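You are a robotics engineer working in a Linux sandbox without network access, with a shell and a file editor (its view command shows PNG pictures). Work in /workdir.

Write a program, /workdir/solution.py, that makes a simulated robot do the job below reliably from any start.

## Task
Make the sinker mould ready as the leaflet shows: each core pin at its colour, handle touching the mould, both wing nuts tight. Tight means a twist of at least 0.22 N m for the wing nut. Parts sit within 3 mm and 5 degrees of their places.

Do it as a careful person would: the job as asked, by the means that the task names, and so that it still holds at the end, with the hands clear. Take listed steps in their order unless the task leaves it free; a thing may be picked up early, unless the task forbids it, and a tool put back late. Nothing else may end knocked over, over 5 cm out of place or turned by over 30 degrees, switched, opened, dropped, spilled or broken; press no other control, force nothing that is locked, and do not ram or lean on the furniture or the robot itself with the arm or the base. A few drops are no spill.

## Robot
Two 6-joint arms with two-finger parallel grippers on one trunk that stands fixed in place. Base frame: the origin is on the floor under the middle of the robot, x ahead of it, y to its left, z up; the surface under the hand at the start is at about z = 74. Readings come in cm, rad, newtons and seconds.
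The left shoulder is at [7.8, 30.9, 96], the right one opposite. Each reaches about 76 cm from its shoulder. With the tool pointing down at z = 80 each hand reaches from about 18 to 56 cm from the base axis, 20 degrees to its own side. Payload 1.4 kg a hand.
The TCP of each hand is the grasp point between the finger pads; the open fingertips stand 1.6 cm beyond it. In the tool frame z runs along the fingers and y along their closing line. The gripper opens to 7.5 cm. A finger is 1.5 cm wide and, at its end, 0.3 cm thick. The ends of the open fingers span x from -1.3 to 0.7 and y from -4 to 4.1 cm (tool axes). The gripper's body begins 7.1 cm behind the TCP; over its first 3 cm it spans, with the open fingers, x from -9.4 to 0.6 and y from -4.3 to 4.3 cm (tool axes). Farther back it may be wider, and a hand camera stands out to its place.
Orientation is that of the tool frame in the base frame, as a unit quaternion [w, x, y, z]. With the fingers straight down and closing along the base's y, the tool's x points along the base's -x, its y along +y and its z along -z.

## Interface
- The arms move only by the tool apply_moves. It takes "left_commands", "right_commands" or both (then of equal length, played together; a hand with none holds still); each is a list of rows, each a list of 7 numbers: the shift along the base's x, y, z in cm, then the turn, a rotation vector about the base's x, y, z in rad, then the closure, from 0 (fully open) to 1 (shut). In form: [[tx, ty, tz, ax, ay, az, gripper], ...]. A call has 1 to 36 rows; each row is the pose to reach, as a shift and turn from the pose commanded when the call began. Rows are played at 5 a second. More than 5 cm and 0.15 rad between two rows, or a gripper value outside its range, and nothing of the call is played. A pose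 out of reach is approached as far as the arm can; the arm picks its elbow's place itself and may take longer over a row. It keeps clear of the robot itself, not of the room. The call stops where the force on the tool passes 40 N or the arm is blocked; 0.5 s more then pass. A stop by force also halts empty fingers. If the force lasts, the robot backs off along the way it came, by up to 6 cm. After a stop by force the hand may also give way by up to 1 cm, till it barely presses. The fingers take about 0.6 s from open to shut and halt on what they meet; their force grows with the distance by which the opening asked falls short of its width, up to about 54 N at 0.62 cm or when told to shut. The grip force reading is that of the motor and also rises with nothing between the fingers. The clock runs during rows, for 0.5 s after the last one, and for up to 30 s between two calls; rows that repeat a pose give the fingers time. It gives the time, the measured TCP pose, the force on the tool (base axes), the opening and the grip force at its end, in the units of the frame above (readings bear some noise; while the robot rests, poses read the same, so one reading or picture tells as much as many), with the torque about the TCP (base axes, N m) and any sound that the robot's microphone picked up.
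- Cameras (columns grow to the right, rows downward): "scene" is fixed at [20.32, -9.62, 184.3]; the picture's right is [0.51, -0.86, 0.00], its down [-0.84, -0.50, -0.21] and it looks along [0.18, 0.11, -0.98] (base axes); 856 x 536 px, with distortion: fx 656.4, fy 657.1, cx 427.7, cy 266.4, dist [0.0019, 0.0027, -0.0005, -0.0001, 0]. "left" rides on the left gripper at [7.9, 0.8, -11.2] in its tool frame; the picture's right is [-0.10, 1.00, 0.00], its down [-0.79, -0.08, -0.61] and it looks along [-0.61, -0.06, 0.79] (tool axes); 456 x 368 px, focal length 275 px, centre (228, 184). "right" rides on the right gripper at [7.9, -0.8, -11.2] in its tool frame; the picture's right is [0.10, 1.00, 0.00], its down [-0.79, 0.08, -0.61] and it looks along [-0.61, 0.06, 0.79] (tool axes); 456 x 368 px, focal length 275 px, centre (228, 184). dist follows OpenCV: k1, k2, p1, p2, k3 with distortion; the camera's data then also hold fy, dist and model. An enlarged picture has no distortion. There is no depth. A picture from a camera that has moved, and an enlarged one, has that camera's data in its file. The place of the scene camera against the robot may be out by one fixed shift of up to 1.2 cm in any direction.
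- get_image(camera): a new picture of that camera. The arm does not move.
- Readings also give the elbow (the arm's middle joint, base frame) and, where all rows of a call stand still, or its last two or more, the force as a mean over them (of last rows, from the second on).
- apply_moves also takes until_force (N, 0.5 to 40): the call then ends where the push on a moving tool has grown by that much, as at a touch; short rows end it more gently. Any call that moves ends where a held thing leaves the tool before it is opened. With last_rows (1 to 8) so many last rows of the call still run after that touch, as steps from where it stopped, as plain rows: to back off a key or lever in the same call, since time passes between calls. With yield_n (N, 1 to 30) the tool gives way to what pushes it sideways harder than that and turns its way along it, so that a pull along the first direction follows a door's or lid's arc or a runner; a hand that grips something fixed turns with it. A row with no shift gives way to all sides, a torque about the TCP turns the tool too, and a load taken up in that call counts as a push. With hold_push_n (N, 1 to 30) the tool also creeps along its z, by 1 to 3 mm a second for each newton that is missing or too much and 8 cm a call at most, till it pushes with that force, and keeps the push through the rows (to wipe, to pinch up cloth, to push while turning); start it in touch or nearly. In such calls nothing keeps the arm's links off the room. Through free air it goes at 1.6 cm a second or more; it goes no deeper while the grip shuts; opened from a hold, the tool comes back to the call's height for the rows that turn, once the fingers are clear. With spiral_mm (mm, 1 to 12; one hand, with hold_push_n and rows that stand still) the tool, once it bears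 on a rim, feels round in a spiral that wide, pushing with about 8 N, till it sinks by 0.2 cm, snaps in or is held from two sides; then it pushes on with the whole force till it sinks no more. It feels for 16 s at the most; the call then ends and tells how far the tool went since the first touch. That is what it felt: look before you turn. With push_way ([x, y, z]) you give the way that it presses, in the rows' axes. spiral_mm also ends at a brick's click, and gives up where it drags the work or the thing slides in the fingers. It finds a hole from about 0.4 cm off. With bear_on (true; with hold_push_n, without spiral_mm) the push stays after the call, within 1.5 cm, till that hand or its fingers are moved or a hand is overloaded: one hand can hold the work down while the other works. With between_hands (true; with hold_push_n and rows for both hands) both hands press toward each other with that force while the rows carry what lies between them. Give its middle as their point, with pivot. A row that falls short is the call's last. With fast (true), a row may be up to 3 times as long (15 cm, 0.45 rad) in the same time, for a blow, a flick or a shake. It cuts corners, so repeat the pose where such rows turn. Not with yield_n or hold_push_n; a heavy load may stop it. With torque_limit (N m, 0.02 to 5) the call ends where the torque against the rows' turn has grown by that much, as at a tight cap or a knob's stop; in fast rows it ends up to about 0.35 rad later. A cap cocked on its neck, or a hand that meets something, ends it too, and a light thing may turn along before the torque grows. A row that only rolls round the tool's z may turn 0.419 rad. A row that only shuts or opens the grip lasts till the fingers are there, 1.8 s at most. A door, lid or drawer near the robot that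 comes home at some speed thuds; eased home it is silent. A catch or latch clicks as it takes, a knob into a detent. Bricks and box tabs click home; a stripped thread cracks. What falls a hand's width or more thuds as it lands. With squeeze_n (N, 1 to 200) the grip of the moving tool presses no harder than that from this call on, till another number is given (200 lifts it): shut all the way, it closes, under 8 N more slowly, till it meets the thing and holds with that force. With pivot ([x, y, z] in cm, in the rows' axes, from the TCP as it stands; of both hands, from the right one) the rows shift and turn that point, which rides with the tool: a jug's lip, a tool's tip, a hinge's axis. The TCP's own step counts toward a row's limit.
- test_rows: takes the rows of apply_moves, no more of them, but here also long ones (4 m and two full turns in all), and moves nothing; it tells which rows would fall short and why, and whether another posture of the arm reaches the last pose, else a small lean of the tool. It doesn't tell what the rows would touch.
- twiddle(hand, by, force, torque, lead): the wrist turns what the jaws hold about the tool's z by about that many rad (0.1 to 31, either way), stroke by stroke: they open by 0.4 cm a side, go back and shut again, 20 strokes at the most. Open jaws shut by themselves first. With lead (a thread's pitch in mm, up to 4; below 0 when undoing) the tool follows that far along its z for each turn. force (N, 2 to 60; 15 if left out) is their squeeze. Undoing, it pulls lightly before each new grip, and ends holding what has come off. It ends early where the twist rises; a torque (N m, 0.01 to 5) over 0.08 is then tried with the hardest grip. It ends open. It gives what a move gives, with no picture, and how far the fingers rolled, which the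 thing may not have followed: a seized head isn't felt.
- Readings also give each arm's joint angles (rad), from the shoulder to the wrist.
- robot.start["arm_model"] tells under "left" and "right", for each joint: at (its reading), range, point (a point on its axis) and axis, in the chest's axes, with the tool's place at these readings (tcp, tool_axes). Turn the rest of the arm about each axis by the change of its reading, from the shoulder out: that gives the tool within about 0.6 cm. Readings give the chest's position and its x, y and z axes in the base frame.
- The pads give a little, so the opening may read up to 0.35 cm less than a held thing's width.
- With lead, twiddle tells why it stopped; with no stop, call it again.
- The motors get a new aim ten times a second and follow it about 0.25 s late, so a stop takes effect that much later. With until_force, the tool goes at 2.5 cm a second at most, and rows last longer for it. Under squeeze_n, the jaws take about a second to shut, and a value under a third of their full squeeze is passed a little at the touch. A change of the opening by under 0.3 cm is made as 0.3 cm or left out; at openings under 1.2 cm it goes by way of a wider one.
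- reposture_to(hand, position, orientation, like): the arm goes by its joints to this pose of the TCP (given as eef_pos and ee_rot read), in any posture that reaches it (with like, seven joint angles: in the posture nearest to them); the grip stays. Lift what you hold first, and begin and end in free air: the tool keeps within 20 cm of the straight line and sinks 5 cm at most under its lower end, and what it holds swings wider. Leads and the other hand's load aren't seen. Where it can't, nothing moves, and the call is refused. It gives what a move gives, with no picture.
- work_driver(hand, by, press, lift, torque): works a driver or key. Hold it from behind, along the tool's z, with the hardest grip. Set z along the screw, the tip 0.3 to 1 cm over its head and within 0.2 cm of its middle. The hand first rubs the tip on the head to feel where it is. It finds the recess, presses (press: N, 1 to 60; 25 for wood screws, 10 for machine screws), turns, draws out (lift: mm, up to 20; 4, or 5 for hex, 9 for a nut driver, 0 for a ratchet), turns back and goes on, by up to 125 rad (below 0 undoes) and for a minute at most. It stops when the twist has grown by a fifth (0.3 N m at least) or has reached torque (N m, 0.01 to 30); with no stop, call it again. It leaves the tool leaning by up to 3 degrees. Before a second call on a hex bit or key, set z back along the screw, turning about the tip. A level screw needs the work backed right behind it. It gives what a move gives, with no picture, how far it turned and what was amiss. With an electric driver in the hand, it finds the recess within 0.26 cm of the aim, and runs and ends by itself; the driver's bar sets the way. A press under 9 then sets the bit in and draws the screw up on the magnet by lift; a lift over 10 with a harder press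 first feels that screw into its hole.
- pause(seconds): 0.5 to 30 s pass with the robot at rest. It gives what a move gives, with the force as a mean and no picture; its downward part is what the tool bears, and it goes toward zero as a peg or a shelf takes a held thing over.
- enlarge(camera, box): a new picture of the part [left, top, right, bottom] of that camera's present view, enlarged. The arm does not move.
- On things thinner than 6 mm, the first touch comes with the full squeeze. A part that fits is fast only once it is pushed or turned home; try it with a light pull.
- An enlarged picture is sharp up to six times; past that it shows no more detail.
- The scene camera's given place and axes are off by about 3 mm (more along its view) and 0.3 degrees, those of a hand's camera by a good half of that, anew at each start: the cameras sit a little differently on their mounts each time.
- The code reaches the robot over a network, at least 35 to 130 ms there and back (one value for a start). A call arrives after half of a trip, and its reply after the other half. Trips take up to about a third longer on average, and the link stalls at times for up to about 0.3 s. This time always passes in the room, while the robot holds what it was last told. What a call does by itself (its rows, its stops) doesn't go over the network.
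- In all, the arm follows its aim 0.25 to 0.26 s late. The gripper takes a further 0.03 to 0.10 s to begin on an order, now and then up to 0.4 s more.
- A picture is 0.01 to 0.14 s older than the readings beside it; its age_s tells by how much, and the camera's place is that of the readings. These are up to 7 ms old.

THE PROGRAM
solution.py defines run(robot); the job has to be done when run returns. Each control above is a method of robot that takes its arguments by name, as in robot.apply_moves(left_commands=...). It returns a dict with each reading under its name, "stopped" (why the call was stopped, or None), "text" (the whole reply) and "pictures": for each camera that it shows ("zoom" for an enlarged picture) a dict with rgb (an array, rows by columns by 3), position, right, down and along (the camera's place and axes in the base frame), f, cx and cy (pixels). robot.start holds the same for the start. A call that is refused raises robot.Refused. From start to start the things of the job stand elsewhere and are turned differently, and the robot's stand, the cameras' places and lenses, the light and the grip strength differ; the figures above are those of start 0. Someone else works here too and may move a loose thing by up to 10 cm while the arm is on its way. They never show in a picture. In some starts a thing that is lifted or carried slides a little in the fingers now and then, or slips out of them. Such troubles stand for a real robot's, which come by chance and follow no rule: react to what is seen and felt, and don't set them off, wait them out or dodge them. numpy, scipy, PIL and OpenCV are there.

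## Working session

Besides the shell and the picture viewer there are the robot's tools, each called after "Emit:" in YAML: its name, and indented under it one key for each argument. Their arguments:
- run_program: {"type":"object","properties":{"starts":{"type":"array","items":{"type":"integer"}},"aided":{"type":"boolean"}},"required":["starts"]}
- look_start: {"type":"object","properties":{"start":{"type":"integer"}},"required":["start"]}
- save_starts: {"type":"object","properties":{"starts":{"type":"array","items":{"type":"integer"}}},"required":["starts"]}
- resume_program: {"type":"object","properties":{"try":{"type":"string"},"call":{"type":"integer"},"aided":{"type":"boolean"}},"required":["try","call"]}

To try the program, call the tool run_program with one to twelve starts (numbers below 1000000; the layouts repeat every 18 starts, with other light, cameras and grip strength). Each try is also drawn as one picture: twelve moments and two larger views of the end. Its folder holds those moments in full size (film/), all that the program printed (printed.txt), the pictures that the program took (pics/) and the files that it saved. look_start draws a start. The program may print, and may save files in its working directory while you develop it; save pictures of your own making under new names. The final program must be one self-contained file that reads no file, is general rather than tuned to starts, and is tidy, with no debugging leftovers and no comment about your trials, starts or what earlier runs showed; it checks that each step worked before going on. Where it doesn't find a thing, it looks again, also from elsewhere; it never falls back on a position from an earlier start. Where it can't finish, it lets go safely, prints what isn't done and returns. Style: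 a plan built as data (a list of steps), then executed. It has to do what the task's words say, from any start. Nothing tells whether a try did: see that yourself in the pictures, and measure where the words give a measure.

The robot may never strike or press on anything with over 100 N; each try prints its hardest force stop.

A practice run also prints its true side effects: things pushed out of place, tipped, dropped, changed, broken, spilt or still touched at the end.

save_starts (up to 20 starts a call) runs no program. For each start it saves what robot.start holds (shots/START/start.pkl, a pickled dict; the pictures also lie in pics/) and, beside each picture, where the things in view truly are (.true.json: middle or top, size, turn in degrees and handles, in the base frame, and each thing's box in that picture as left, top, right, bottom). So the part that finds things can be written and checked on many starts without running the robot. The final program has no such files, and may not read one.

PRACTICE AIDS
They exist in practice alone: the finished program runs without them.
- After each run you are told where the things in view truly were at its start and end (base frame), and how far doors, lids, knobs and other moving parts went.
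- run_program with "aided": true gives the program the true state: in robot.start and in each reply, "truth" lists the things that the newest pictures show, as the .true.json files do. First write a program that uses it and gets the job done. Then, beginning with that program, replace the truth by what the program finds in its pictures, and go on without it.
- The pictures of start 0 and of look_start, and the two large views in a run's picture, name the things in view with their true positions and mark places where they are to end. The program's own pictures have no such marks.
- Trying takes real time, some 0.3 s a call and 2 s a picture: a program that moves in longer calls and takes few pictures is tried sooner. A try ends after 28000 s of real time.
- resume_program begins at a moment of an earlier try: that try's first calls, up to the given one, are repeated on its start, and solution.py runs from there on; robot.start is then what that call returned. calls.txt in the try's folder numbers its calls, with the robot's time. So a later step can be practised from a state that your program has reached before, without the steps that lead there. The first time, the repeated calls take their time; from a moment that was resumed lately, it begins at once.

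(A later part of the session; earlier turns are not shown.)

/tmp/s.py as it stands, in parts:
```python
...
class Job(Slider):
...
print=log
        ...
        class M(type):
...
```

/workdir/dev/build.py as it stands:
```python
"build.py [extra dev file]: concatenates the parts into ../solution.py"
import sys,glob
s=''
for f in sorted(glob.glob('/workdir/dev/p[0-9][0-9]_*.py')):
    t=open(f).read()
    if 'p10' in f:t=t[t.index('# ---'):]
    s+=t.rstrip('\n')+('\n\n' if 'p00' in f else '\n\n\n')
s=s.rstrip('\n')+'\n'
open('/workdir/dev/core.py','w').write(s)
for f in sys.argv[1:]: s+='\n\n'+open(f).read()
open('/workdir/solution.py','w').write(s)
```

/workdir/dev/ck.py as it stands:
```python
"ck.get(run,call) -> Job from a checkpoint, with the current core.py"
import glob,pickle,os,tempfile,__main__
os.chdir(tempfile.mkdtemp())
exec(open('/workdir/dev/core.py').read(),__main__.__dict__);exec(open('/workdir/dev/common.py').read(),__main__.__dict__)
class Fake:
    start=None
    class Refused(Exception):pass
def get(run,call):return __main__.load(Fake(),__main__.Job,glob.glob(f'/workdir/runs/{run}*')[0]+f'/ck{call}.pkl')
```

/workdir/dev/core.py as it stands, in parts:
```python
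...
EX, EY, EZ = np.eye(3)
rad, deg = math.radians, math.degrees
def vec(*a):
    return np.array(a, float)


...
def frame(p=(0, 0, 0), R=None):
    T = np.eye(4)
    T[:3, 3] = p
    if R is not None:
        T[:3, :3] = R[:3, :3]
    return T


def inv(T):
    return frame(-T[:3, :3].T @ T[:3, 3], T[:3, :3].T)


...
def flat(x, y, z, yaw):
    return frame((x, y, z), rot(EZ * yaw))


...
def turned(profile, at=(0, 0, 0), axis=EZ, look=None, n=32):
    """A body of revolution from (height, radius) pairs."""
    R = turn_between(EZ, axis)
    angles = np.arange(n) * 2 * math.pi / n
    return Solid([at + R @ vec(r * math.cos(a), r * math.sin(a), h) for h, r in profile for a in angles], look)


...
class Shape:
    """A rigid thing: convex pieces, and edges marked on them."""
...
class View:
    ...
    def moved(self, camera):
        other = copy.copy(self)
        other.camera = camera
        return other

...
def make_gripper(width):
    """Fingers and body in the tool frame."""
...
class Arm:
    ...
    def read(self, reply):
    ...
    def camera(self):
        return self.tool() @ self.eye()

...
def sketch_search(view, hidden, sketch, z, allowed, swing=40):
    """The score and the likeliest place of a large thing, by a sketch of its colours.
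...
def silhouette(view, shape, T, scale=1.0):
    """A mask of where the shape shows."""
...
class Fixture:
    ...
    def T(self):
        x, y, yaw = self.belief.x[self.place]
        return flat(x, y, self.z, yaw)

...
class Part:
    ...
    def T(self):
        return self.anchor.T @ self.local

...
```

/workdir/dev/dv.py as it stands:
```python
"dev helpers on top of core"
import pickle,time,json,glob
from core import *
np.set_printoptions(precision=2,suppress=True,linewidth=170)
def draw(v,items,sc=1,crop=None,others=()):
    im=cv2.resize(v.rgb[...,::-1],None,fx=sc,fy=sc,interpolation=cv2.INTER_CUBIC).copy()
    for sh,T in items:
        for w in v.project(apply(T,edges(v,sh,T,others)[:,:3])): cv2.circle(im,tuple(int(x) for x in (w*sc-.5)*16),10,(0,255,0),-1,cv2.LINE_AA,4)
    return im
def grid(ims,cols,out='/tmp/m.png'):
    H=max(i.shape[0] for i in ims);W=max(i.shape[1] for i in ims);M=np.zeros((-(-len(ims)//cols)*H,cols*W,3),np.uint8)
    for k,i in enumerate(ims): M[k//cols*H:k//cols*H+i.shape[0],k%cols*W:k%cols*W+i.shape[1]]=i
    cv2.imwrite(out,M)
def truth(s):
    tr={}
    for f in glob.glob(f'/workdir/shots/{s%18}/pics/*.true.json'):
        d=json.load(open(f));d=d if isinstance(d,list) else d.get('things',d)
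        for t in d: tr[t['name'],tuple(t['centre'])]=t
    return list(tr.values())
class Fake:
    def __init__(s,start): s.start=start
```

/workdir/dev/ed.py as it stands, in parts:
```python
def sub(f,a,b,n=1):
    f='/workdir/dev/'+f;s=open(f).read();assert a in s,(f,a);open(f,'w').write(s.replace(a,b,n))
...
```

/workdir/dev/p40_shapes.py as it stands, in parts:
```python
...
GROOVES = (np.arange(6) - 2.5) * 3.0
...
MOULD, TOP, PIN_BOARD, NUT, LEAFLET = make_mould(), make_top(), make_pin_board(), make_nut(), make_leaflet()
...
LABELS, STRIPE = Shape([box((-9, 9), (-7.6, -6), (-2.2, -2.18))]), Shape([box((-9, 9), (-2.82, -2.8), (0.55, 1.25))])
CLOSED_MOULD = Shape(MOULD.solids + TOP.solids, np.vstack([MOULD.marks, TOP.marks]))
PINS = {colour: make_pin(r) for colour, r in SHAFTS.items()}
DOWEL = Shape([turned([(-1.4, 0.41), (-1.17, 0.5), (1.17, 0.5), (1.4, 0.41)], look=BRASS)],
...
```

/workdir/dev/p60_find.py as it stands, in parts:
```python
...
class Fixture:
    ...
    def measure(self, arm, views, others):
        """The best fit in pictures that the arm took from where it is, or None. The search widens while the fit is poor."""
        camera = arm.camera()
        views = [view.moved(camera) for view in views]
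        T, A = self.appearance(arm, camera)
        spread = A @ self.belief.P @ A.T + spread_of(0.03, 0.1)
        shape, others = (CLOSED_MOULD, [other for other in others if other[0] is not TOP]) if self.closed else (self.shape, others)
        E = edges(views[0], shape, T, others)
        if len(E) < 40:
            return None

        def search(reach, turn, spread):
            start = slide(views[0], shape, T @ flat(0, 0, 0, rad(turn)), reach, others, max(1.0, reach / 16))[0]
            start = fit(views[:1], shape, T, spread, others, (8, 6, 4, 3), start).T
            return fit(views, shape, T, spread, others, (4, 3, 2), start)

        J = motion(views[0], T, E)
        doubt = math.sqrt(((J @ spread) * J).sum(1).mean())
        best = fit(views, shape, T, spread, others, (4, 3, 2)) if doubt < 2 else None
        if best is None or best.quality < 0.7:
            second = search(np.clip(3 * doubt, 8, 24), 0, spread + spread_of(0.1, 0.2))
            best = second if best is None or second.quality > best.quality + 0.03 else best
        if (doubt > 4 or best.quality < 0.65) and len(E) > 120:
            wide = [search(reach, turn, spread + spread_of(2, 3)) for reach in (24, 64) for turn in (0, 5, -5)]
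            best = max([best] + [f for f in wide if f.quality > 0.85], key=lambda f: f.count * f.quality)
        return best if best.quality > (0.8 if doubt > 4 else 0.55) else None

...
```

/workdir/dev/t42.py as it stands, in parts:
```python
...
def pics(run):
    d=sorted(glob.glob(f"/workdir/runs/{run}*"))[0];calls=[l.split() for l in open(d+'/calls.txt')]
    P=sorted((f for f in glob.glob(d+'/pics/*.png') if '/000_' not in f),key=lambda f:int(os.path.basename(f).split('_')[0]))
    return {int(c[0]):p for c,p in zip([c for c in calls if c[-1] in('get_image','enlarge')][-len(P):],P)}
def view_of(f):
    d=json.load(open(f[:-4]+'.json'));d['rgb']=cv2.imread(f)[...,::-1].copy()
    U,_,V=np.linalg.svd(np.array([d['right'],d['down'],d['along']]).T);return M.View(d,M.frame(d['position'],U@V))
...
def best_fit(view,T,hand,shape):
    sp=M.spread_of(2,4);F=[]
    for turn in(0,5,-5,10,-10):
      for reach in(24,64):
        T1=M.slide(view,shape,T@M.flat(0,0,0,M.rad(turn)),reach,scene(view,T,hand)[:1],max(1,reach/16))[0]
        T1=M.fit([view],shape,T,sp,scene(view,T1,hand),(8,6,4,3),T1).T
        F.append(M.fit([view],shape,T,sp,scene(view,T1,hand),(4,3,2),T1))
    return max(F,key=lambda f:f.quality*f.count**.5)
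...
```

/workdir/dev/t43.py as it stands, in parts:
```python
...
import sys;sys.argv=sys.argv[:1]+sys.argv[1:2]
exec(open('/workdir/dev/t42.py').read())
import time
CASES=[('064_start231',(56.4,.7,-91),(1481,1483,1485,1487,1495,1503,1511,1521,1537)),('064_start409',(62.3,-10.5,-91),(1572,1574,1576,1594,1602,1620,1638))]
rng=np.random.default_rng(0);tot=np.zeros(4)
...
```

View /tmp/m.png

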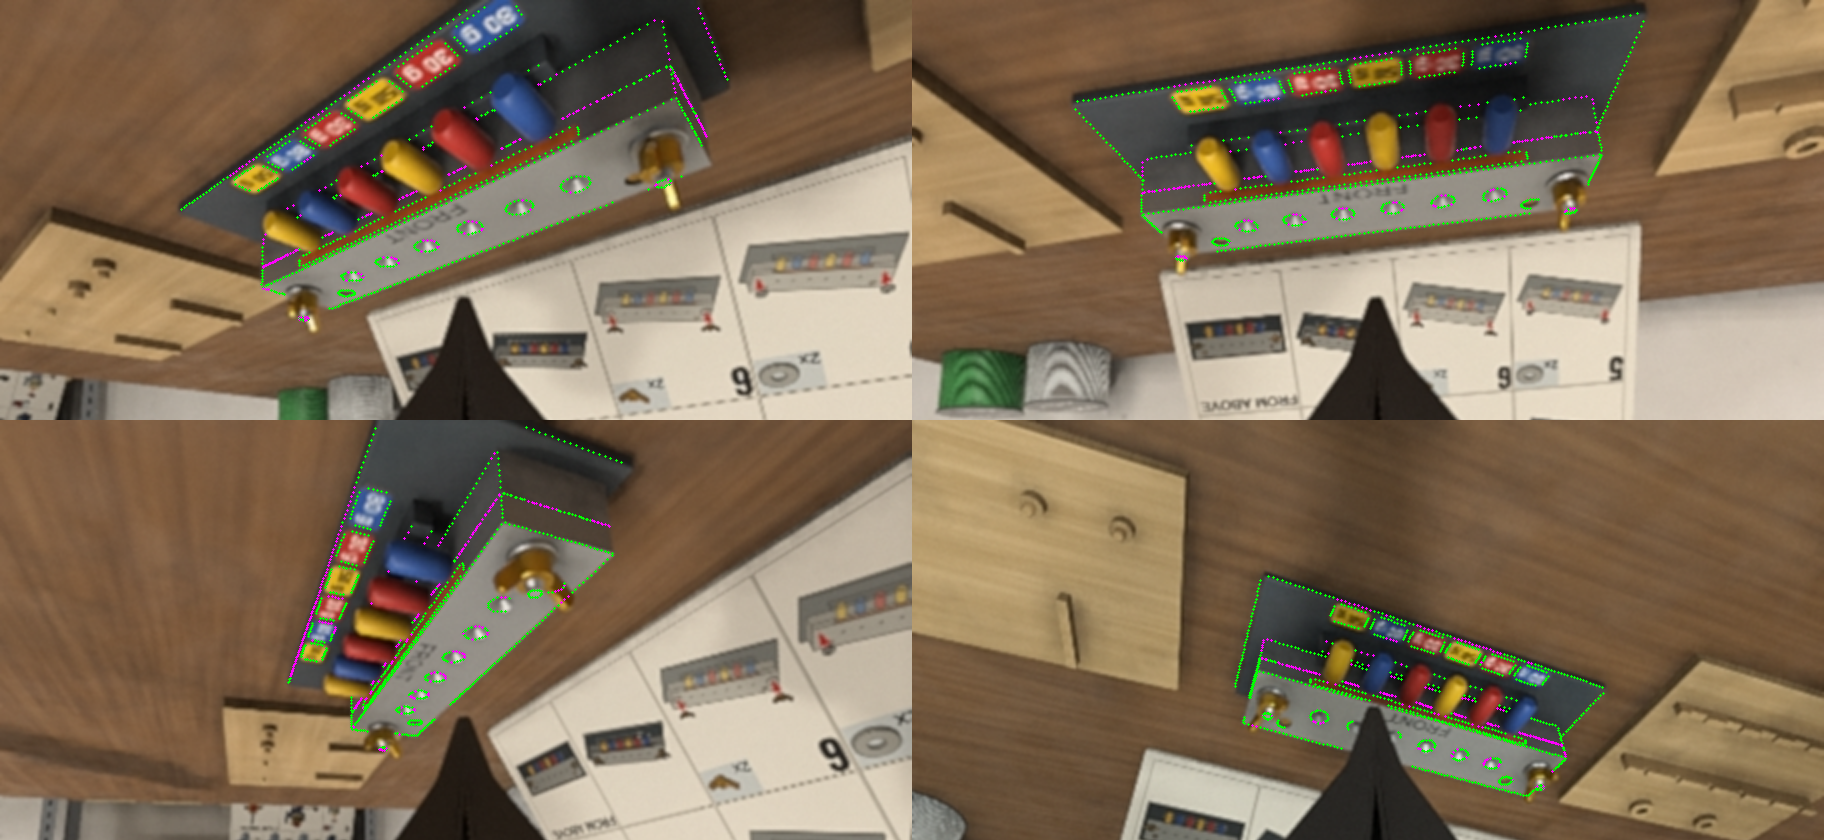

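```bash
cd /workdir/dev; cat ed.py; grep -n "arm.views\|self.views\|\.wide" p*.py | head -30; sed -n 1,60p p50_cell.py
```

```text
def sub(f,a,b,n=1):
    f='/workdir/dev/'+f;s=open(f).read();assert a in s,(f,a);open(f,'w').write(s.replace(a,b,n))
def cut(f,a,b,new):
    "replace from a up to (not including) b"
    f='/workdir/dev/'+f;s=open(f).read();i=s.index(a);j=s.index(b,i+1) if b else len(s);open(f,'w').write(s[:i]+new+s[j:])
p50_cell.py:133:        self.wide = View(self.robot.get_image(camera=self.hand)['pictures'][self.hand], self.camera())
p50_cell.py:134:        return self.wide
p50_cell.py:138:        view = self.wide.moved(self.camera())
p80_work.py:116:        arm.views, seen = views, []
p80_work.py:127:        view = arm.wide.moved(arm.camera())
p80_work.py:136:            arm.check_mount(arm.wide)
p80_work.py:209:            if not any(fixture.measure(arm, arm.views, self.in_view(arm, fixture)) for arm in looks):
p80_work.py:241:        view = arm.zoom(part.middle(), CLOSE_UPS[part.name]) if part.shape.radius < 10 else arm.wide.moved(arm.camera())
p80_work.py:377:                colour = paint_at(arm.wide.moved(arm.camera()), handle)
p80_work.py:398:            colours = [paint_at(arm.wide.moved(arm.camera()), apply(self.mould.T, label_place(i) + face), 0.05) for i in range(6)]
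# ---------------------------------------------------------------- arms and their calibration

LOWEST = np.radians([-100, -60, -70, -130, -80, -114])
HIGHEST = np.radians([100, 100, 80, -8, 80, 114])
SPARE = rad(3.5)
STIFFNESS = vec(80, 80, 80, 10, 10, 10)
FRICTION = np.radians([0.9, 1.75, 1.0, 0.72, 0.85, 0.68])
PULSE_GAIN = vec(1.0, 0.9, 0.65, 0.62, 0.65, 0.61)
PULSE_SCATTER = np.radians([0.08, 0.15, 0.2, 0.12, 0.07, 0.08])
BACKLASH = np.radians([0.15, 0.04, 0, 0.08, 0.15, 0.18])
SAG = np.radians([0, 0.07, 0.2, 0.4, 0, 0])
WANDER = rad(0.06)
JAWS, HEAVY = 7.5, 0.2


class Trouble(Exception):
    """A step did not come off."""


class Stopped(Trouble):
    """The robot ended a move early."""


class Belief:
    """A Kalman filter over the errors of both arms and the places of the fixtures."""

    def __init__(self):
        self.x, self.P = np.zeros(0), np.zeros((0, 0))

    def add(self, values, sigma):
        n = len(self.x)
        self.x, self.P = np.r_[self.x, values], np.pad(self.P, (0, len(values)))
        self.P[n:, n:] = np.diag(np.square(sigma))
        return slice(n, len(self.x))

    def fade(self, part, keep, sigma):
        self.x[part] *= keep
        self.P[part] *= keep
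        self.P[:, part] *= keep
        self.loosen(part, sigma * math.sqrt(1 - keep ** 2))

    def loosen(self, part, sigma):
        self.P[part, part] += np.eye(part.stop - part.start) * np.square(sigma)

    def update(self, model, fitted):
        """model() gives where a thing should appear and how that moves with the state; fitted is where it did."""
        soften = np.linalg.inv(np.eye(6) + fitted.information @ spread_of(0.012, 0.04))
        H, pull, before = soften @ fitted.information, soften @ fitted.pull, self.x.copy()
        for _ in range(3):
            T, A = model()
            gain = self.P @ A.T @ np.linalg.inv(np.eye(6) + H @ A @ self.P @ A.T)
            self.x = before + gain @ (H @ (gap(fitted.T, T) + A @ (self.x - before)) + pull)
        P = self.P - gain @ H @ A @ self.P
        self.P = (P + P.T) / 2


def carried(offset):
    """Takes the nudge of a frame to that of a frame fixed to it at this offset."""
    A = np.eye(6)
    A[:3, 3:] = np.cross(np.eye(3), offset).T
```

```bash
cd /workdir/dev; sed -n 60,311p p50_cell.py
```

```text
    A[:3, 3:] = np.cross(np.eye(3), offset).T
    return A


def turned_by(R):
    return np.kron(np.eye(2), R[:3, :3])


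class Arm:
    def __init__(self, robot, belief, hand):
        self.robot, self.belief, self.hand = robot, belief, hand
        self.offset = belief.add(np.zeros(6), np.full(6, rad(2.2)))
        self.sag = belief.add(SAG, 0.4 * SAG + 1e-6)
        self.local = belief.add(np.zeros(6), np.full(6, WANDER))
        self.mount = belief.add(np.zeros(6), [0.18] * 3 + [rad(0.3)] * 3)
        self.closure, self.payload, self.slack = 0.0, 0.0, np.zeros(6)
        self.threshold, self.drag = np.array([FRICTION, FRICTION]), 0.7 * np.array([FRICTION, FRICTION])
        self.q = self.aim = None
        self.failed = []  # Tool frames at which a grasp did not come off.
        self.read(robot.start)
        picture = robot.start['pictures'][hand]
        U, _, V = np.linalg.svd(np.array([picture['right'], picture['down'], picture['along']]).T)
        self.lens = inv(forward(hand, self.q)[0]) @ frame(picture['position'], U @ V)

    # What the readings say.

    def read(self, reply):
        hand, s = self.hand, SIDE[self.hand]
        j, (w, x, y, z) = reply[hand + '_joint angles'], reply[hand + '_ee_rot']
        q = vec(-s * j[0], j[1], j[3] - math.pi / 2, j[4] - math.pi / 2, s * (j[5] - math.pi / 2), -s * j[6])
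        T = frame(reply[hand + '_eef_pos'], Rotation.from_quat([x, y, z, w]).as_matrix())
        J, weight = jacobian(hand, q), 1 / np.repeat([0.005, 0.0008], 3) ** 2
        q = q + np.linalg.solve(J.T @ (J * weight[:, None]) + np.eye(6) / 0.0004 ** 2, J.T @ (weight * gap(T, forward(hand, q)[0])))
        if self.q is not None:
            step = q - self.q
            self.slack = np.clip(self.slack - step, -BACKLASH, BACKLASH)
            self.belief.fade(self.local, math.exp(-math.sqrt(norm(step) / 0.2)), WANDER)
            self.belief.loosen(self.offset, rad(0.02) * math.sqrt(norm(step)))
        self.q, self.width, self.load = q, reply[hand + '_gripper_width'], gravity(hand, q, self.payload)
        self.force, self.torque, self.reply = vec(*reply[hand + '_force']), vec(*reply[hand + '_wrist_torque']), reply
        return reply

    def error(self, load=None):
        x = self.belief.x
        return x[self.offset] + x[self.sag] * (self.load if load is None else load) + x[self.local]

    def tool(self):
        """Where the tool truly is."""
        return forward(self.hand, self.q + self.error() + self.slack)[0]

    def joints_for(self, T):
        """The joint readings at which the tool truly is at T."""
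        q = inverse(self.hand, T)[0]
        return q - self.error(gravity(self.hand, q, self.payload))

    def eye(self):
        """The camera in the tool frame."""
        return nudge(self.lens, self.belief.x[self.mount])

    def camera(self):
        return self.tool() @ self.eye()

    def camera_slope(self):
        """The camera's frame, and its nudge for a change of the belief."""
        tool, A = self.tool(), np.zeros((6, len(self.belief.x)))
        camera = tool @ self.eye()
        J = carried(camera[:3, 3] - tool[:3, 3]) @ jacobian(self.hand, self.q + self.error())
        A[:, self.offset], A[:, self.sag], A[:, self.local], A[:, self.mount] = J, J * self.load, J, turned_by(tool)
        return camera, A

    # Pictures.

    def picture(self):
        self.wide = View(self.robot.get_image(camera=self.hand)['pictures'][self.hand], self.camera())
        return self.wide

    def zoom(self, at, size):
        """An enlarged picture that spans size cm round a point."""
        view = self.wide.moved(self.camera())
        half = view.size * np.clip(size * view.f / norm(at - view.camera[:3, 3]) / view.size[1], 1 / 6, 0.8) / 2
        middle = np.clip(view.project(at), half, view.size - half)
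        reply = self.robot.enlarge(camera=self.hand, box=[int(round(v)) for v in (*(middle - half), *(middle + half))])
        return View(reply['pictures']['zoom'], self.camera())

    def gripper(self):
        return make_gripper(round(self.width, 2)), self.tool()

    def check_mount(self, view):
        """Corrects the camera's place on the hand from where the fingers show."""
        shape, eye = self.gripper()[0], self.eye()
        view = view.moved(eye)

        def model():
            A = np.zeros((6, len(self.belief.x)))
            A[:, self.mount] = -carried(-eye[:3, 3])
            return eye @ inv(self.eye()), A

        A = model()[1]
        fitted = fit([view], shape, np.eye(4), A @ self.belief.P @ A.T + spread_of(0.02, 0.05), start=slide(view, shape, np.eye(4), 8)[0])
        if fitted.quality > 0.6:
            self.belief.update(model, fitted._replace(information=fitted.information / 4, pull=fitted.pull / 4))

    # Motion.

    def offset_for(self, force, torque=(0, 0, 0), q=None):
        """How far the joints are aimed past their places for the tool to exert a force (N) and a torque (N m)."""
        return jacobian(self.hand, self.q if q is None else q).T @ np.r_[np.asarray(force) / 100, torque] / STIFFNESS

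    def holding(self, q):
        """The aim that leaves the joints at rest at q."""
        return q + self.offset_for(EZ * 9.81 * self.payload, q=q) if self.payload else q

    def order(self, control, **arguments):
        try:
            return self.read(control(**arguments))
        except self.robot.Refused as refusal:
            raise Trouble('the robot refused a move: %s' % refusal) from None

    def resync(self):
        """Sets the robot's commanded pose, which can't be read, to a known one. The hand must be in free air."""
        aim = np.clip(self.holding(self.q), LOWEST, HIGHEST)
        T = forward(self.hand, aim)[0]
        x, y, z, w = Rotation.from_matrix(T[:3, :3]).as_quat()
        self.order(self.robot.reposture_to, hand=self.hand, position=T[:3, 3].tolist(), orientation=[w, x, y, z])
        self.aim = aim

    def aim_here(self):
        """Takes the strain off the joints."""
        self.play([self.holding(self.q)])

    def spaced(self, path, shift, turn):
        """The joint angles that follow the path's first, with more put between where a step is longer than so."""
        steps = []
        for a, b in zip(path, path[1:]):
            way = gap(forward(self.hand, b)[0], forward(self.hand, a)[0])
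            n = int(max(norm(way[:3]) / shift, norm(way[3:]) / turn, abs(b - a).max() / turn)) + 1
            steps += [a + (b - a) * (i + 1) / n for i in range(n)]
        return steps

    def play(self, aims, **options):
        """Plays joint aims as rows. After a stop the commanded pose is taken to be where the arm is."""
        aims = np.clip(aims, LOWEST - SPARE, HIGHEST + SPARE)
        aims = self.spaced([self.aim, *aims], *((4.5, 0.14) if options else (14, 0.42)))
        for first in range(0, len(aims), 36):
            origin, part = forward(self.hand, self.aim)[0], aims[first:first + 36]
            rows = [[*gap(forward(self.hand, aim)[0], origin).tolist(), float(self.closure)] for aim in part]
            reply = self.order(self.robot.apply_moves, **{self.hand + '_commands': rows}, fast=not options, **options)
            self.aim = self.q if reply['stopped'] else part[-1]
            if reply['stopped']:
                raise Stopped(reply['stopped'])
            if 'out of reach' in reply['text']:
                self.resync()
                raise Stopped('the %s arm fell short of its pose' % self.hand)

    def follow(self, path, free=True, **options):
        """Goes through joint angles, leading each joint by its friction, which it learns while it is free."""
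        aims, last = [], self.q
        for q in path:
            pace = np.clip((q - last) / rad(0.25), -1, 1)
            way = (pace > 0).astype(int)
            aims.append(self.holding(q) + pace * self.drag[way, range(6)])
            last = q
        self.play(aims + [aims[-1]] * 2 + [self.holding(last)], **options)
        if free:
            self.drag[way, range(6)] += 0.3 * pace * np.clip(last - self.q, -rad(0.6), rad(0.6))
            self.drag = np.clip(self.drag, 0, 1.5 * FRICTION)

    def line_to(self, T, pace=1.2, free=True):
        """A straight move of the tool."""
        start = self.tool()
        way = gap(T, start)
        n = int(max(norm(way[:3]) / pace, norm(way[3:]) / (0.05 * pace))) + 1
        self.follow([self.joints_for(nudge(start, way * (i + 1) / n)) for i in range(n)], free)

    def swing_to(self, *frames):
        """A move by the joints through these tool frames, slower with a heavy thing."""
        pace = 0.5 if self.payload > HEAVY else 1.0
        path = [self.q] + self.spaced([self.q] + [self.joints_for(T) for T in frames], 3.5 * pace, 0.13 * pace)
        self.follow(path[1:-1] + [0.3 * path[-2] + 0.7 * path[-1], path[-1]])

    def pulse(self, step):
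        """Makes the joints slip by small steps, and learns how much of a push that takes."""
        before, moving, way = self.q, abs(step) > 1e-6, (step > 0).astype(int)
        push = np.sign(step) * (self.threshold[way, range(6)] + np.minimum(abs(step) / PULSE_GAIN, abs(step) + rad(0.8)))
        self.play([self.holding(before) + push * moving] * 2 + [self.holding(before + step)])
        short = np.clip((step - (self.q - before)) * np.sign(step), -rad(0.4), rad(0.4))
        self.threshold[way, range(6)] += 0.35 * short * moving
        self.threshold = np.clip(self.threshold, 0.45 * FRICTION, 1.6 * FRICTION)

    def descent(self, point):
        """The way a point of the tool goes when the shoulder alone lowers the arm."""
        tool, axes = forward(self.hand, self.q + self.error())
        return unit(np.cross(axes[1][1], apply(tool, point) - axes[1][0]))

    def settle(self, T, point=(0, 0, 0), across=0.1, along=0.2, turn=1.5, way=EZ, tries=8):
        """Pulses till a point of the tool is where T puts it, within tolerances across and along a way (cm) and in
        its turn (degrees). Tells how many pulses that took."""
        scale = np.diag(1 / np.r_[across, across, along, np.ones(3) * np.radians(turn)])
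        scale[:3, :3] = scale[:3, :3] @ turn_between(way, EZ * np.sign(way[2]))
        for attempt in range(tries + 1):
            tool = self.tool()
            miss = scale @ np.r_[apply(T, point) - apply(tool, point), gap(T, tool)[3:]]
            if max(norm(miss[:2]), abs(miss[2:]).max()) < 1 or attempt == tries:
                return attempt
            J = scale @ carried(tool[:3, :3] @ vec(*point)) @ jacobian(self.hand, self.q + self.error())
            size, options = (J ** 2).sum(0), []
            for use in itertools.product((0, 1), repeat=6):
                K = J * use
                step = np.linalg.solve(K.T @ K + np.diag(0.002 * size + 100), K.T @ miss)
                scatter = size @ (use * (PULSE_SCATTER + 0.1 * abs(step)) ** 2)
                options.append((norm(miss - K @ step) ** 2 + scatter + 1e3 * (not any(use)), step))
            step = min(options, key=lambda option: option[0])[1]
            self.pulse(step + (np.sign(step) * BACKLASH + self.slack) * (abs(step) > 1e-6))

    def feel(self, force, sweep=0.0):
        """Bears down lightly (N), while the wrist wiggles round by up to sweep degrees."""
        base, push = self.holding(self.q), self.offset_for(-EZ * force)
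        aims = [base + push * t + vec(0, self.drag[1, 1], 0, 0, 0, 0) for t in (0.3, 0.6, 1, 1)]
        for k in range(30 if sweep else 0):
            way = vec(0, 0, 0, math.cos(k * math.pi / 3), math.sin(k * math.pi / 3), 0)
            swing = way * rad(sweep) * min(1, k / 12) + np.clip(3 * way, -1, 1) * self.drag.mean(0)
            aims.append(aims[3] + swing * min(1, (30 - k) / 14))
        self.play(aims + [aims[3]] * 2)

    def haul(self, way):
        """A level move against an unknown load, with a force that grows for as long as the tool lags."""
        start, ahead, force, gone = self.tool(), unit(way), 0.0, 0.0
        for _ in range(int(norm(way)) + 12):
            if gone > norm(way) - 0.4 or force > 28:
                break
            goal = min(gone + 1.2, norm(way))
            q = self.joints_for(shifted(start, goal * ahead))
            aim = q + self.offset_for(force * ahead, q=q) + np.clip((q - self.q) / rad(0.25), -1, 1) * self.drag.mean(0)
            self.play([self.aim + (aim - self.aim) * t for t in (0.35, 0.7, 1, 1)])
            gone = ahead @ gap(self.tool(), start)[:3]
            force += 3 * (goal - gone)
        self.play([(self.aim + self.q) / 2, self.q])

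    def push(self, force, torque=(0, 0, 0)):
        """Builds up a force (N) and a torque (N m) with the tool."""
        base, push = self.holding(self.q), self.offset_for(force, torque)
        base = base + np.sign(push) * self.drag.mean(0) * (abs(push) > rad(0.1))
        self.play([base + push * t for t in (0.2, 0.4, 0.6, 0.8, 1, 1, 1)])

    def rock(self, sway):
        """Adds a force (N) to and fro to that which the tool exerts, to ease what friction holds."""
        base = self.aim
        self.play([base + self.offset_for(sway * way) for way in (0.5, 1, 1, -1, -1) + (1, 1, -1, -1) * 4] + [base] * 2)

    def grip(self, width):
        self.closure = float(np.clip(1 - width / JAWS, 0, 1))
        self.play([self.aim] * 3)
```

```bash
cd /workdir/dev; cat p90_hands.py
```

```text
# ---------------------------------------------------------------- picking up and putting down

SLIP = spread_of((0.3, 0.03, 0.3), (1.5, 9, 3))
PRESS = 12.0


class Astray(Trouble):
    """A part does not lie as it was thought to."""


class Hands(Bench):
    """Moves parts about."""

    def __init__(self, robot):
        super().__init__(robot)
        self.span, self.wobble = 0.0, None

    def free_spots(self, part):
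        """Up to three places on the table with room for the part and the fingers: in the middle and to each side."""
        grid = np.array([(x, y, TABLE) for x in range(28, 44, 2) for y in range(-36, 37, 3)], float)
        room = min(part.shape.radius + 3.5, 9)
        for shape, T in self.obstacles(part):
            grid = grid[shape.distances(T, grid + 0.5 * EZ, room) >= room]
        return [min(grid, key=lambda spot: norm(spot[:2] - (32, y))) for y in (0, 18, -18) if len(grid)]

    def plan_route(self, name, seats):
        """The loose part of this name that is easiest to bring to one of the seats, and its route."""
        arms, best = list(self.arms.values()), (None, None)
        for stops in (0, 1, 2):
            for part in self.loose(name) if best[1] is None or (stops == 1 and best[1].cost > STOP + 2) else []:
                bound = best[1].cost if best[1] else math.inf
                route = best_route(arms, part.kind, part.T, seats, self.free_spots(part), self.obstacles(part), stops, bound)
                best = (part, route) if route else best
        if best[1] is None:
            raise Trouble('neither arm can bring the %s to its place' % name)
        return best

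    def fetch(self, name, seats):
        """Takes up a part of this name so that it can be brought to one of the seats, and gives that move.

        On the way the part may be put on the table, to be stood up or left to the other arm."""
        for _ in range(4):
            if not self.loose(name):
                self.hunt(name, self.last_seen, 1)
            if not self.loose(name):
                raise Trouble('a %s could not be found' % name)
            part, route = self.plan_route(name, seats)
            self.pick(part, route.move)
            if route.stop is None:
                return route.move
            self.set_down(route.move.arm, route.move.goal, route.move.release, route.stop)
        raise Trouble('the %s does not lie as it should' % name)

    def grasp(self, part, move):
        """Shuts the fingers on the part as the move says."""
        arm, held = move.arm, inv(move.pick) @ part.T
        out = way_out(move.pick)
        clear = (apply(part.T, part.shape.points) @ out).max() - (apply(move.pick, arm.gripper()[0].points) @ out).min() + 0.4
        arm.closure = 1 - move.opening / JAWS
        arm.failed.append(move.pick)
        self.travel(arm, shifted(move.pick, max(HOVER, clear + 1) * out))
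        for height, across, along in ((clear, 0.1, 0.3), (0.35, 0.25, 0.2), (0, 0.1, 0.1)):
            self.look(arm)
            if not self.observe(arm, part, 0.9 if height == clear else 0.3) and not part.confirmed:
                raise Astray('the %s is not where it was' % part.name)
            target = part.T @ inv(held)
            if clearance(target, move.opening, self.obstacles(part)) < -0.25:
                raise Trouble('there is no room for the fingers at the %s' % part.name)
            if height:
                arm.line_to(shifted(target, height * out), 0.8)
            arm.settle(shifted(target, height * out), EZ, across, along, 2.5)
        for height in (0.1, 0.2):  # Fingertips that drag on something come again from above.
            if norm(apply(target, EZ) - apply(arm.tool(), EZ)) > 0.25 + height:
                arm.line_to(shifted(target, 0.7 * out), 0.5, free=False)
                arm.settle(shifted(target, height * out), EZ, 0.1, 0.1, 2.5)
        if norm(apply(target, EZ) - apply(arm.tool(), EZ)) > 0.6:
            raise Trouble('the fingers cannot get to the %s' % part.name)
        arm.grip(0)
        if not -0.45 < arm.width - move.width < 0.25:
            width = arm.width
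            self.let_go(arm, move.opening)
            raise Astray('the fingers closed to %.1f cm on the %s' % (width, part.name))
        arm.failed.pop()
        self.holding, self.held, self.span = part, self.gripped(inv(arm.tool()) @ part.T, held), move.width
        part.confirmed = False
        self.wobble = spread_of((0.08, 0.03, 0.08), (1, 3, 2))

    def pick(self, part, move):
        arm = move.arm
        try:
            self.grasp(part, move)
        except Astray:
            self.refind(part)
            raise
        if part.name == 'top':
            self.top_is_off()
        arm.payload = part.kind.mass
        arm.line_to(shifted(arm.tool(), HOVER * EZ), 0.7, free=False)
        self.look(arm)
        self.check_hold(arm)

    @staticmethod
    def gripped(before, planned):
        """Where the closing fingers bring a part: it keeps its place along their faces."""
        miss = gap(before, planned)
        return nudge(planned, miss * (1, 0, 1, 0, 1, 0))

    def check_hold(self, arm):
        """Measures how the part sits in the hand."""
        part, tool = self.holding, arm.tool()
        part.put(part.anchor, tool @ self.held, part.spread)
        if arm.width < 0.4 * self.span:
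            raise Trouble('the %s has left the fingers' % part.name)
        view, others = self.close_up(arm, part)[0].moved(arm.eye()), [(shape, inv(tool) @ T) for shape, T in self.in_view(arm, part)]
        firm = sight(view, others, part.shape, self.held, self.wobble + spread_of(0.01, 0.2))
        slid = sight(view, others, part.shape, self.held, self.wobble + SLIP, 0.8)
        seen = slid if slid.quality > firm.quality + 0.08 else firm
        if seen.quality < 0.25:
            raise Trouble('the %s has shifted in the fingers' % part.name)
        sightline = unit(apply(self.held, part.shape.solids[0].middle) - arm.eye()[:3, 3])
        if seen is firm and part.shape.radius < 3:  # The size of a small part tells its distance worse than the grasp did.
            seen = seen._replace(T=shifted(seen.T, sightline * (sightline @ gap(self.held, seen.T)[:3])))
        self.held, self.wobble = seen.T, seen.spread

    def let_go(self, arm, opening):
        """Opens the fingers and draws them off."""
        if self.holding:
            T = arm.tool() @ self.held
            self.holding.put(self.nearest_fixture(T[:3, 3]), T, spread_of(0.25, 6))
        self.holding, arm.payload = None, 0.0
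        arm.aim_here()
        arm.grip(opening)
        arm.line_to(shifted(arm.tool(), HOVER * way_out(arm.tool())), 0.8, free=False)
        arm.resync()

    def set_down(self, arm, goal, opening, stop):
        """Puts the part on the table at a goal frame, and sees whether it comes to lie at the stop."""
        part = self.holding
        self.travel(arm, shifted(goal @ inv(self.held), 2 * EZ))
        self.look(arm)
        self.check_hold(arm)
        target = shifted(goal @ inv(self.held), 0.2 * EZ)
        arm.line_to(shifted(target, 0.2 * EZ), 0.5)
        arm.settle(target, self.held[:3, 3], 0.4, 0.15, 2)
        arm.feel(1.5)
        stop = shifted(stop, ((arm.tool() @ self.held)[:3, 3] - goal[:3, 3]) * (1, 1, 0))
        self.let_go(arm, opening + 0.8)
        part.put(part.anchor, stop, spread_of((0.5, 0.5, 0.1), (3, 3, 12)))
        self.look(arm)
        if not self.observe(arm, part, 1.2):
            self.refind(part)

    def put_aside(self, arm):
        """Gets rid of the part in the hand, on a free piece of the table."""
        part, kind = self.holding, self.holding.kind
        for rest in kind.rests:
            for spot in sorted(self.free_spots(part), key=lambda spot: norm(spot - shoulder(arm.hand))):
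                goals = set_downs(kind, rest, spot, arm.tool() @ self.held, self.held)
                _, goal, opening = placings(arm, self.held, goals, self.span, self.obstacles())
                if goal is not None:
                    return self.set_down(arm, goal, opening, at_rest(kind, rest, goal, spot))
        goal = standing(part.shape, DOWN @ self.held[:3, :3], self.free_spots(part)[0])
        self.set_down(arm, goal, self.span + 1.4, goal)

    def comes_up(self, arm):
        """Lifts the part in the hand, unless it is on a seat or a stud. If it is caught, the hand goes back. Tells whether it came."""
        start, (x, y, z) = arm.tool(), self.placed(arm)[:3, 3]
        axes = [vec(0, 0, 0)] if self.holding.name == 'top' else STUDS.values()
        if self.holding.home or (z < STUD_TOP - 0.2 and any(norm(axis[:2] - (x, y)) < 0.4 for axis in axes)):
            return False
        arm.line_to(shifted(start, HOVER * EZ), 0.5, free=False)
        if arm.tool()[2, 3] > start[2, 3] + 1:
            return True
        arm.line_to(start, 0.5, free=False)
        return False

    def free_hand(self, arm, patience):
        """Empties the hand: on the table while there is patience and the part comes along, else where it is."""
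        if self.holding and arm.width > 0.4 * self.span and patience and self.comes_up(arm):
            arm.resync()
            self.put_aside(arm)
        else:
            self.let_go(arm, max(arm.width + 1.4 * (arm.closure == 1), (1 - arm.closure) * JAWS))

    def recover(self):
        """Brings the hand clear and empty after trouble, and finds the part that it held."""
        part = self.holding
        for patience in (2, 1, 0) if self.active else ():
            with contextlib.suppress(Trouble):
                self.free_hand(self.active, patience)
                break
        if part in self.parts and not part.home:
            with contextlib.suppress(Trouble):
                self.refind(part)

    # Work at the mould. Frames and points are in the mould's frame here.

    def placed(self, arm):
        """The held part's frame."""
        return inv(self.mould.T) @ arm.tool() @ self.held

    def watch(self, arm, point):
        """Measures the mould round one of its points, and the part in the hand. Tells whether the mould showed."""
        seen = self.look(arm, (apply(self.mould.T, point), 9))
        self.check_hold(arm)
        return self.mould in seen

    def align(self, arm, goal, point, height, across, turn):
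        """Brings the part so high over its goal that lowering the shoulder will land it there.

        point is the point at which that counts most; across (cm) and turn (degrees) are the tolerances."""
        pulses = blind = 0
        for _ in range(5):
            blind = 0 if self.watch(arm, point) else blind + 1
            if blind > 2:
                raise Trouble('the mould is not where it was')
            tip = apply(self.held @ inv(goal), point)
            way = arm.descent(tip)
            target = shifted(self.mould.T @ goal @ inv(self.held), way * height / way[2])
            miss = gap(target, arm.tool())
            if norm(miss[:3]) > 1.1 or miss[2] > 0.5 * height or pulses == 8:
                arm.line_to(shifted(target, 0.4 * EZ), 0.6, free=miss[2] < 0)
            pulses = arm.settle(target, tip, across, 0.16, turn, way)
            if norm(miss[:3]) < 0.4 and not pulses:
                return

    def touched(self, arm, point, sunk):
        """The part has come down on a surface that it seems to be so far under: it must be nearer to the camera."""
        sightline = unit(apply(inv(arm.tool()) @ self.mould.T, point) - arm.eye()[:3, 3])
        rise = -(arm.tool()[:3, :3] @ sightline)[2]
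        self.held = shifted(self.held, sightline * float(np.clip(-sunk * rise / (rise ** 2 + 0.01), -0.5, 0.5)))

    def lower(self, arm, top, bottom):
        """Lets the part come down to a height at which it may touch, and wiggles it on toward a lower one."""
        for force in (2, 3, 4):
            arm.feel(force)
            if self.placed(arm)[2, 3] < top + 0.15:
                break
        start = self.placed(arm)
        for _ in range(4):
            before = self.placed(arm)
            if before[2, 3] < bottom or norm(gap(before, start)[:2]) > 0.35:
                return
            arm.feel(2, 2.5)
            if before[2, 3] - self.placed(arm)[2, 3] < 0.1:
                return

    def engage(self, arm, entry, point, depth, approach):
        """Lowers the part from its entry pose into a hole or over a stud, by depth or more."""
        for attempt in range(10):
            aside = 0.07 * (attempt > 2) * vec(math.cos(2.4 * attempt), math.sin(2.4 * attempt), 0)
            self.align(arm, shifted(entry, aside), point + aside, *approach)
            with contextlib.suppress(Stopped):
                self.lower(arm, entry[2, 3], entry[2, 3] - depth)
            self.watch(arm, point)
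            miss = apply(self.placed(arm) @ inv(entry), point) - point
            sunk = entry[2, 3] - self.placed(arm)[2, 3]
            if sunk > depth - 0.15 and norm(miss[:2]) < 0.45:
                return
            if norm(miss[:2]) < 0.45:
                self.touched(arm, point, sunk)
            else:
                arm.line_to(shifted(arm.tool(), (max(sunk, 0) + 0.8) * EZ), 0.6, free=False)
        raise Trouble('the %s would not go on' % self.holding.name)

    def sink(self, arm, goal):
        """Lowers the top on its studs till it is at its goal or goes no farther, bearing it rearward past the pins' handles."""
        for _ in range(8):
            left = self.placed(arm)[2, 3] - goal[2, 3]
            if left < 0.15:
                return
            arm.line_to(self.mould.T @ shifted(goal, vec(0, 0.5, max(0.0, left - 0.7))) @ inv(self.held), 0.2, free=False)
            if self.placed(arm)[2, 3] - goal[2, 3] > left - 0.15:
                arm.push(self.mould.T[:3, :3] @ vec(0, 4, -1))
                arm.feel(3, 2)
                if self.placed(arm)[2, 3] - goal[2, 3] > left - 0.15:
                    return

    def press(self, point):
        """Presses down on a point of the top with the shut fingertips; at the front also rearward, off the pins' handles."""
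        at = apply(self.mould.T, point)
        options = [(arm, tool_for(at, spin[:3, 1], rad(lean), 0)) for arm in self.arms.values() for spin in SPINS for lean in range(0, 47, 9)]
        cost, arm, T = min(((strain(arm, T) + (arm is not self.active) + abs(inverse(arm.hand, T)[0][5]), arm, T) for arm, T in options
                            if clearance(shifted(T, 0.6 * EZ), 0, self.obstacles()) > 0.3), key=lambda option: option[0])
        if cost == math.inf:
            raise Trouble('neither arm can press there')
        arm.closure = 1.0
        self.travel(arm, shifted(T, 2.5 * EZ))
        self.look(arm)
        arm.line_to(shifted(T, apply(self.mould.T, point) - at + 0.5 * EZ), 0.5)
        with contextlib.suppress(Stopped):
            arm.feel(PRESS / 3)
            arm.push(self.mould.T[:3, :3] @ vec(0, max(0.0, -2.5 * point[1]), -PRESS))
            arm.rock(self.mould.T[:3, 0] * PRESS / 2)
        arm.aim_here()
        arm.line_to(shifted(arm.tool(), HOVER * EZ), 0.8, free=False)
        arm.resync()
        return arm
```

```bash
cd /workdir/dev; cat > e.py <<'EOF'
from ed import *
sub('p40_shapes.py','''CLOSED_MOULD = Shape(MOULD.solids + TOP.solids, np.vstack([MOULD.marks, TOP.marks]))
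''','''HANDLE_ROW = [turned([(-3.2, 0.85), (0, 0.85)], vec(x, -2.8, 0), EY, n=12) for x in GROOVES]
CLOSED_MOULD = Shape(MOULD.solids + TOP.solids + HANDLE_ROW, [m for m in (*MOULD.marks, *TOP.marks) if m[2] != 0])  # The seam hardly shows.
''')
sub('p60_find.py','''        shape, others = (CLOSED_MOULD, [other for other in others if other[0] is not TOP]) if self.closed else (self.shape, others)
''','''        shape = CLOSED_MOULD if self.closed else self.shape
        others = [other for other in others if not (self.closed and other[0] in (TOP, *PINS.values()))]
''')
EOF
python e.py; python build.py; ./r t43.py
```

```text
231 1481 r ref 0.95 unmasked 0.93 | 0.95  0.95    -     -     -   | sketch 0.45 [-64.4  28.2] -35 3s
231 1483 r ref 0.92 unmasked 0.91 | 0.92  0.91    -   0.92    -   | sketch 0.29 [-63.6 -20.6] 17 3s
231 1485 r ref 0.97 unmasked 0.93 | 0.97  0.96  0.92    -     -   | sketch 0.30 [0.  2.9] 5 3s
231 1487 r ref 0.95 unmasked 0.92 | 0.95  0.94  0.93  0.92    -   | sketch 0.52 [0.1 0.5] -3 3s
231 1495 r ref 0.96 unmasked 0.93 | 0.96  0.95  0.95  0.93    -   | sketch 0.43 [-64.4  27.4] -35 3s
231 1503 l ref 0.94 unmasked 0.92 | 0.94  0.94  0.92  0.92  0.91  | sketch 0.50 [0.  1.3] -3 3s
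231 1511 l ref 0.95 unmasked 0.92 | 0.95  0.95  0.92  0.92    -   | sketch 0.35 [-5.9 19.6] 5 3s
231 1521 r ref 0.96 unmasked 0.93 | 0.96  0.95  0.94  0.93    -   | sketch 0.34 [-0.8  1.3] 1 3s
231 1537 l ref 0.94 unmasked 0.92 | 0.94  0.94  0.91    -     -   | sketch 0.41 [0.1 0.5] -3 3s
409 1572 l ref 0.92 unmasked 0.88 | 0.92  0.92  0.90  0.89    -   | sketch 0.34 [ 6.2 12.3] 1 3s
409 1574 l ref 0.93 unmasked 0.87 | 0.93  0.92  0.89  0.86    -   | sketch 0.36 [ 0.6 13.8] 1 3s
409 1576 l ref 0.87 unmasked 0.83 | 0.87  0.86    -     -     -   | sketch 0.37 [-17.5  -3.3] 29 3s
409 1594 r ref 0.93 unmasked 0.91 | 0.92  0.92  0.92  0.92    -   | sketch 0.55 [-0.7  0.2] 1 3s
409 1602 r ref 0.96 unmasked 0.94 | 0.96  0.96  0.95  0.95    -   | sketch 0.37 [-1.6  1. ] 9 3s
409 1620 l ref 0.91 unmasked 0.89 | 0.91  0.91  0.89    -     -   | sketch 0.36 [ 5.4 12.3] 1 3s
409 1638 r ref 0.95 unmasked 0.94 | 0.96  0.95  0.94  0.94    -   | sketch 0.36 [-63.5  22.3] -39 3s
[80. 57.  0.  0.]
```

```bash
cd /workdir/dev; cat > t44.py <<'EOF'
"closed mould: sketch variants"
import sys;sys.argv=sys.argv[:1]
exec(open('/workdir/dev/t42.py').read())
CASES=[('064_start231',(56.4,.7,-91),(1481,1483,1485,1487,1495,1503,1511,1521,1537)),('064_start409',(62.3,-10.5,-91),(1572,1574,1576,1594,1602,1620,1638))]
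patch,surround=M.patch,M.surround
def sk(z,back,mid=True):
    return patch((-11.5, 11.5), (-1.8, 1.8), z, M.STEEL) + (patch((-13, 13), (-5, -5), -2, M.SLATE) if mid else []) + surround((-15.5, 15.5), (-9.5, back), -3)+ patch((-13, -10), (-7, -6), -2.2, M.SLATE, 0.7) + patch((10, 13), (-7, -6), -2.2, M.SLATE, 0.7)
def nob(s): return [p for p in s if p[1]<4]
V={'open':sk(0,6.5),'z':sk(1.4,6.5),'z8':sk(1.4,8.5),'nob':nob(sk(1.4,6.5)),'nomid':nob(sk(1.4,6.5,False)),
 'x':nob(sk(1.4,6.5,False))+patch((-13, -10), (-5.5, -4), -2.2, M.SLATE, 0.7) + patch((10, 13), (-5.5, -4), -2.2, M.SLATE, 0.7)}
for run,(x,y,yaw),calls in CASES:
  P=pics(run)
  for c in calls:
    view=view_of(P[c]);hand=P[c].split('_')[-1][:-4];T=M.flat(x,y,77,M.rad(yaw))@M.frame((0,2.1,0))
    f=best_fit(view,T,hand,M.CLOSED_MOULD);v=view.moved(T@M.inv(f.T)@view.camera)
    hid=cv2.dilate(M.silhouette(v,M.make_gripper(0.),v.camera@M.inv(B.arms[hand].lens)),np.ones((7,7)))
    out=[]
    for k,s in V.items():
        a=M.sketch_search(v,hid,s,77,lambda X,Y:np.hypot(X-T[0,3],Y-T[1,3])<2.5)[0]
        b=M.sketch_search(v,hid,s,77,lambda X,Y:(np.hypot(X-T[0,3],Y-T[1,3])>5)&(np.hypot(X-T[0,3],Y-T[1,3])<16))[0]
        g=M.sketch_search(v,hid,s,77,lambda X,Y:(np.hypot(X-T[0,3],Y-T[1,3])>5)&(X>32))[0]
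        out.append(f'{k} {a:.2f}/{b:.2f}/{g:.2f}')
    builtins.print(c,*out,flush=True)
EOF
./r t44.py
```

```text
1481 open 0.28/0.19/0.46 z 0.26/0.32/0.50 z8 0.55/0.43/0.52 nob 0.45/0.69/0.69 nomid 0.54/0.73/0.73 x 0.51/0.63/0.63
1483 open 0.27/0.26/0.28 z 0.38/0.26/0.33 z8 0.48/0.46/0.46 nob 0.37/0.36/0.45 nomid 0.62/0.52/0.56 x 0.62/0.28/0.44
1485 open 0.28/0.18/0.30 z 0.38/0.31/0.31 z8 0.60/0.31/0.31 nob 0.48/0.70/0.70 nomid 0.52/0.76/0.76 x 0.60/0.63/0.63
1487 open 0.53/0.18/0.28 z 0.62/0.19/0.33 z8 0.88/0.50/0.50 nob 0.91/0.44/0.53 nomid 1.06/0.40/0.64 x 1.09/0.36/0.48
1495 open 0.19/0.14/0.45 z 0.39/0.28/0.50 z8 0.63/0.43/0.51 nob 0.62/0.62/0.62 nomid 0.69/0.62/0.62 x 0.67/0.48/0.48
1503 open 0.50/0.23/0.26 z 0.52/0.27/0.27 z8 0.83/0.51/0.51 nob 0.85/0.49/0.49 nomid 1.02/0.51/0.55 x 0.95/0.36/0.45
1511 open 0.27/0.17/0.35 z 0.42/0.24/0.39 z8 0.61/0.35/0.36 nob 0.66/0.52/0.66 nomid 0.69/0.61/0.79 x 0.70/0.44/0.65
1521 open 0.36/0.23/0.30 z 0.55/0.24/0.37 z8 0.78/0.45/0.45 nob 0.82/0.51/0.51 nomid 0.89/0.46/0.50 x 0.95/0.42/0.42
1537 open 0.41/0.19/0.33 z 0.53/0.29/0.37 z8 0.75/0.49/0.49 nob 0.76/0.45/0.64 nomid 0.92/0.49/0.80 x 0.88/0.45/0.65
1572 open 0.11/0.34/0.34 z 0.47/0.33/0.33 z8 0.50/0.32/0.32 nob 0.73/0.66/0.66 nomid 0.75/0.65/0.65 x 0.72/0.65/0.65
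1574 open 0.28/0.35/0.35 z 0.58/0.33/0.33 z8 0.62/0.32/0.32 nob 0.94/0.70/0.70 nomid 0.99/0.76/0.76 x 1.01/0.69/0.69
1576 open 0.21/0.34/0.38 z 0.30/0.32/0.37 z8 0.59/0.36/0.37 nob 0.53/0.39/0.46 nomid 0.80/0.51/0.57 x 0.63/0.40/0.47
1594 open 0.56/0.32/0.32 z 0.71/0.26/0.34 z8 0.92/0.48/0.48 nob 0.97/0.53/0.53 nomid 1.03/0.52/0.52 x 1.10/0.46/0.46
1602 open 0.38/0.20/0.37 z 0.57/0.33/0.46 z8 0.72/0.38/0.48 nob 0.80/0.63/0.63 nomid 0.80/0.66/0.66 x 0.85/0.57/0.57
1620 open 0.19/0.36/0.36 z 0.51/0.34/0.34 z8 0.53/0.32/0.32 nob 0.78/0.68/0.68 nomid 0.76/0.70/0.70 x 0.76/0.66/0.66
1638 open 0.33/0.19/0.37 z 0.52/0.31/0.46 z8 0.71/0.40/0.47 nob 0.74/0.64/0.64 nomid 0.76/0.64/0.64 x 0.80/0.56/0.56
```

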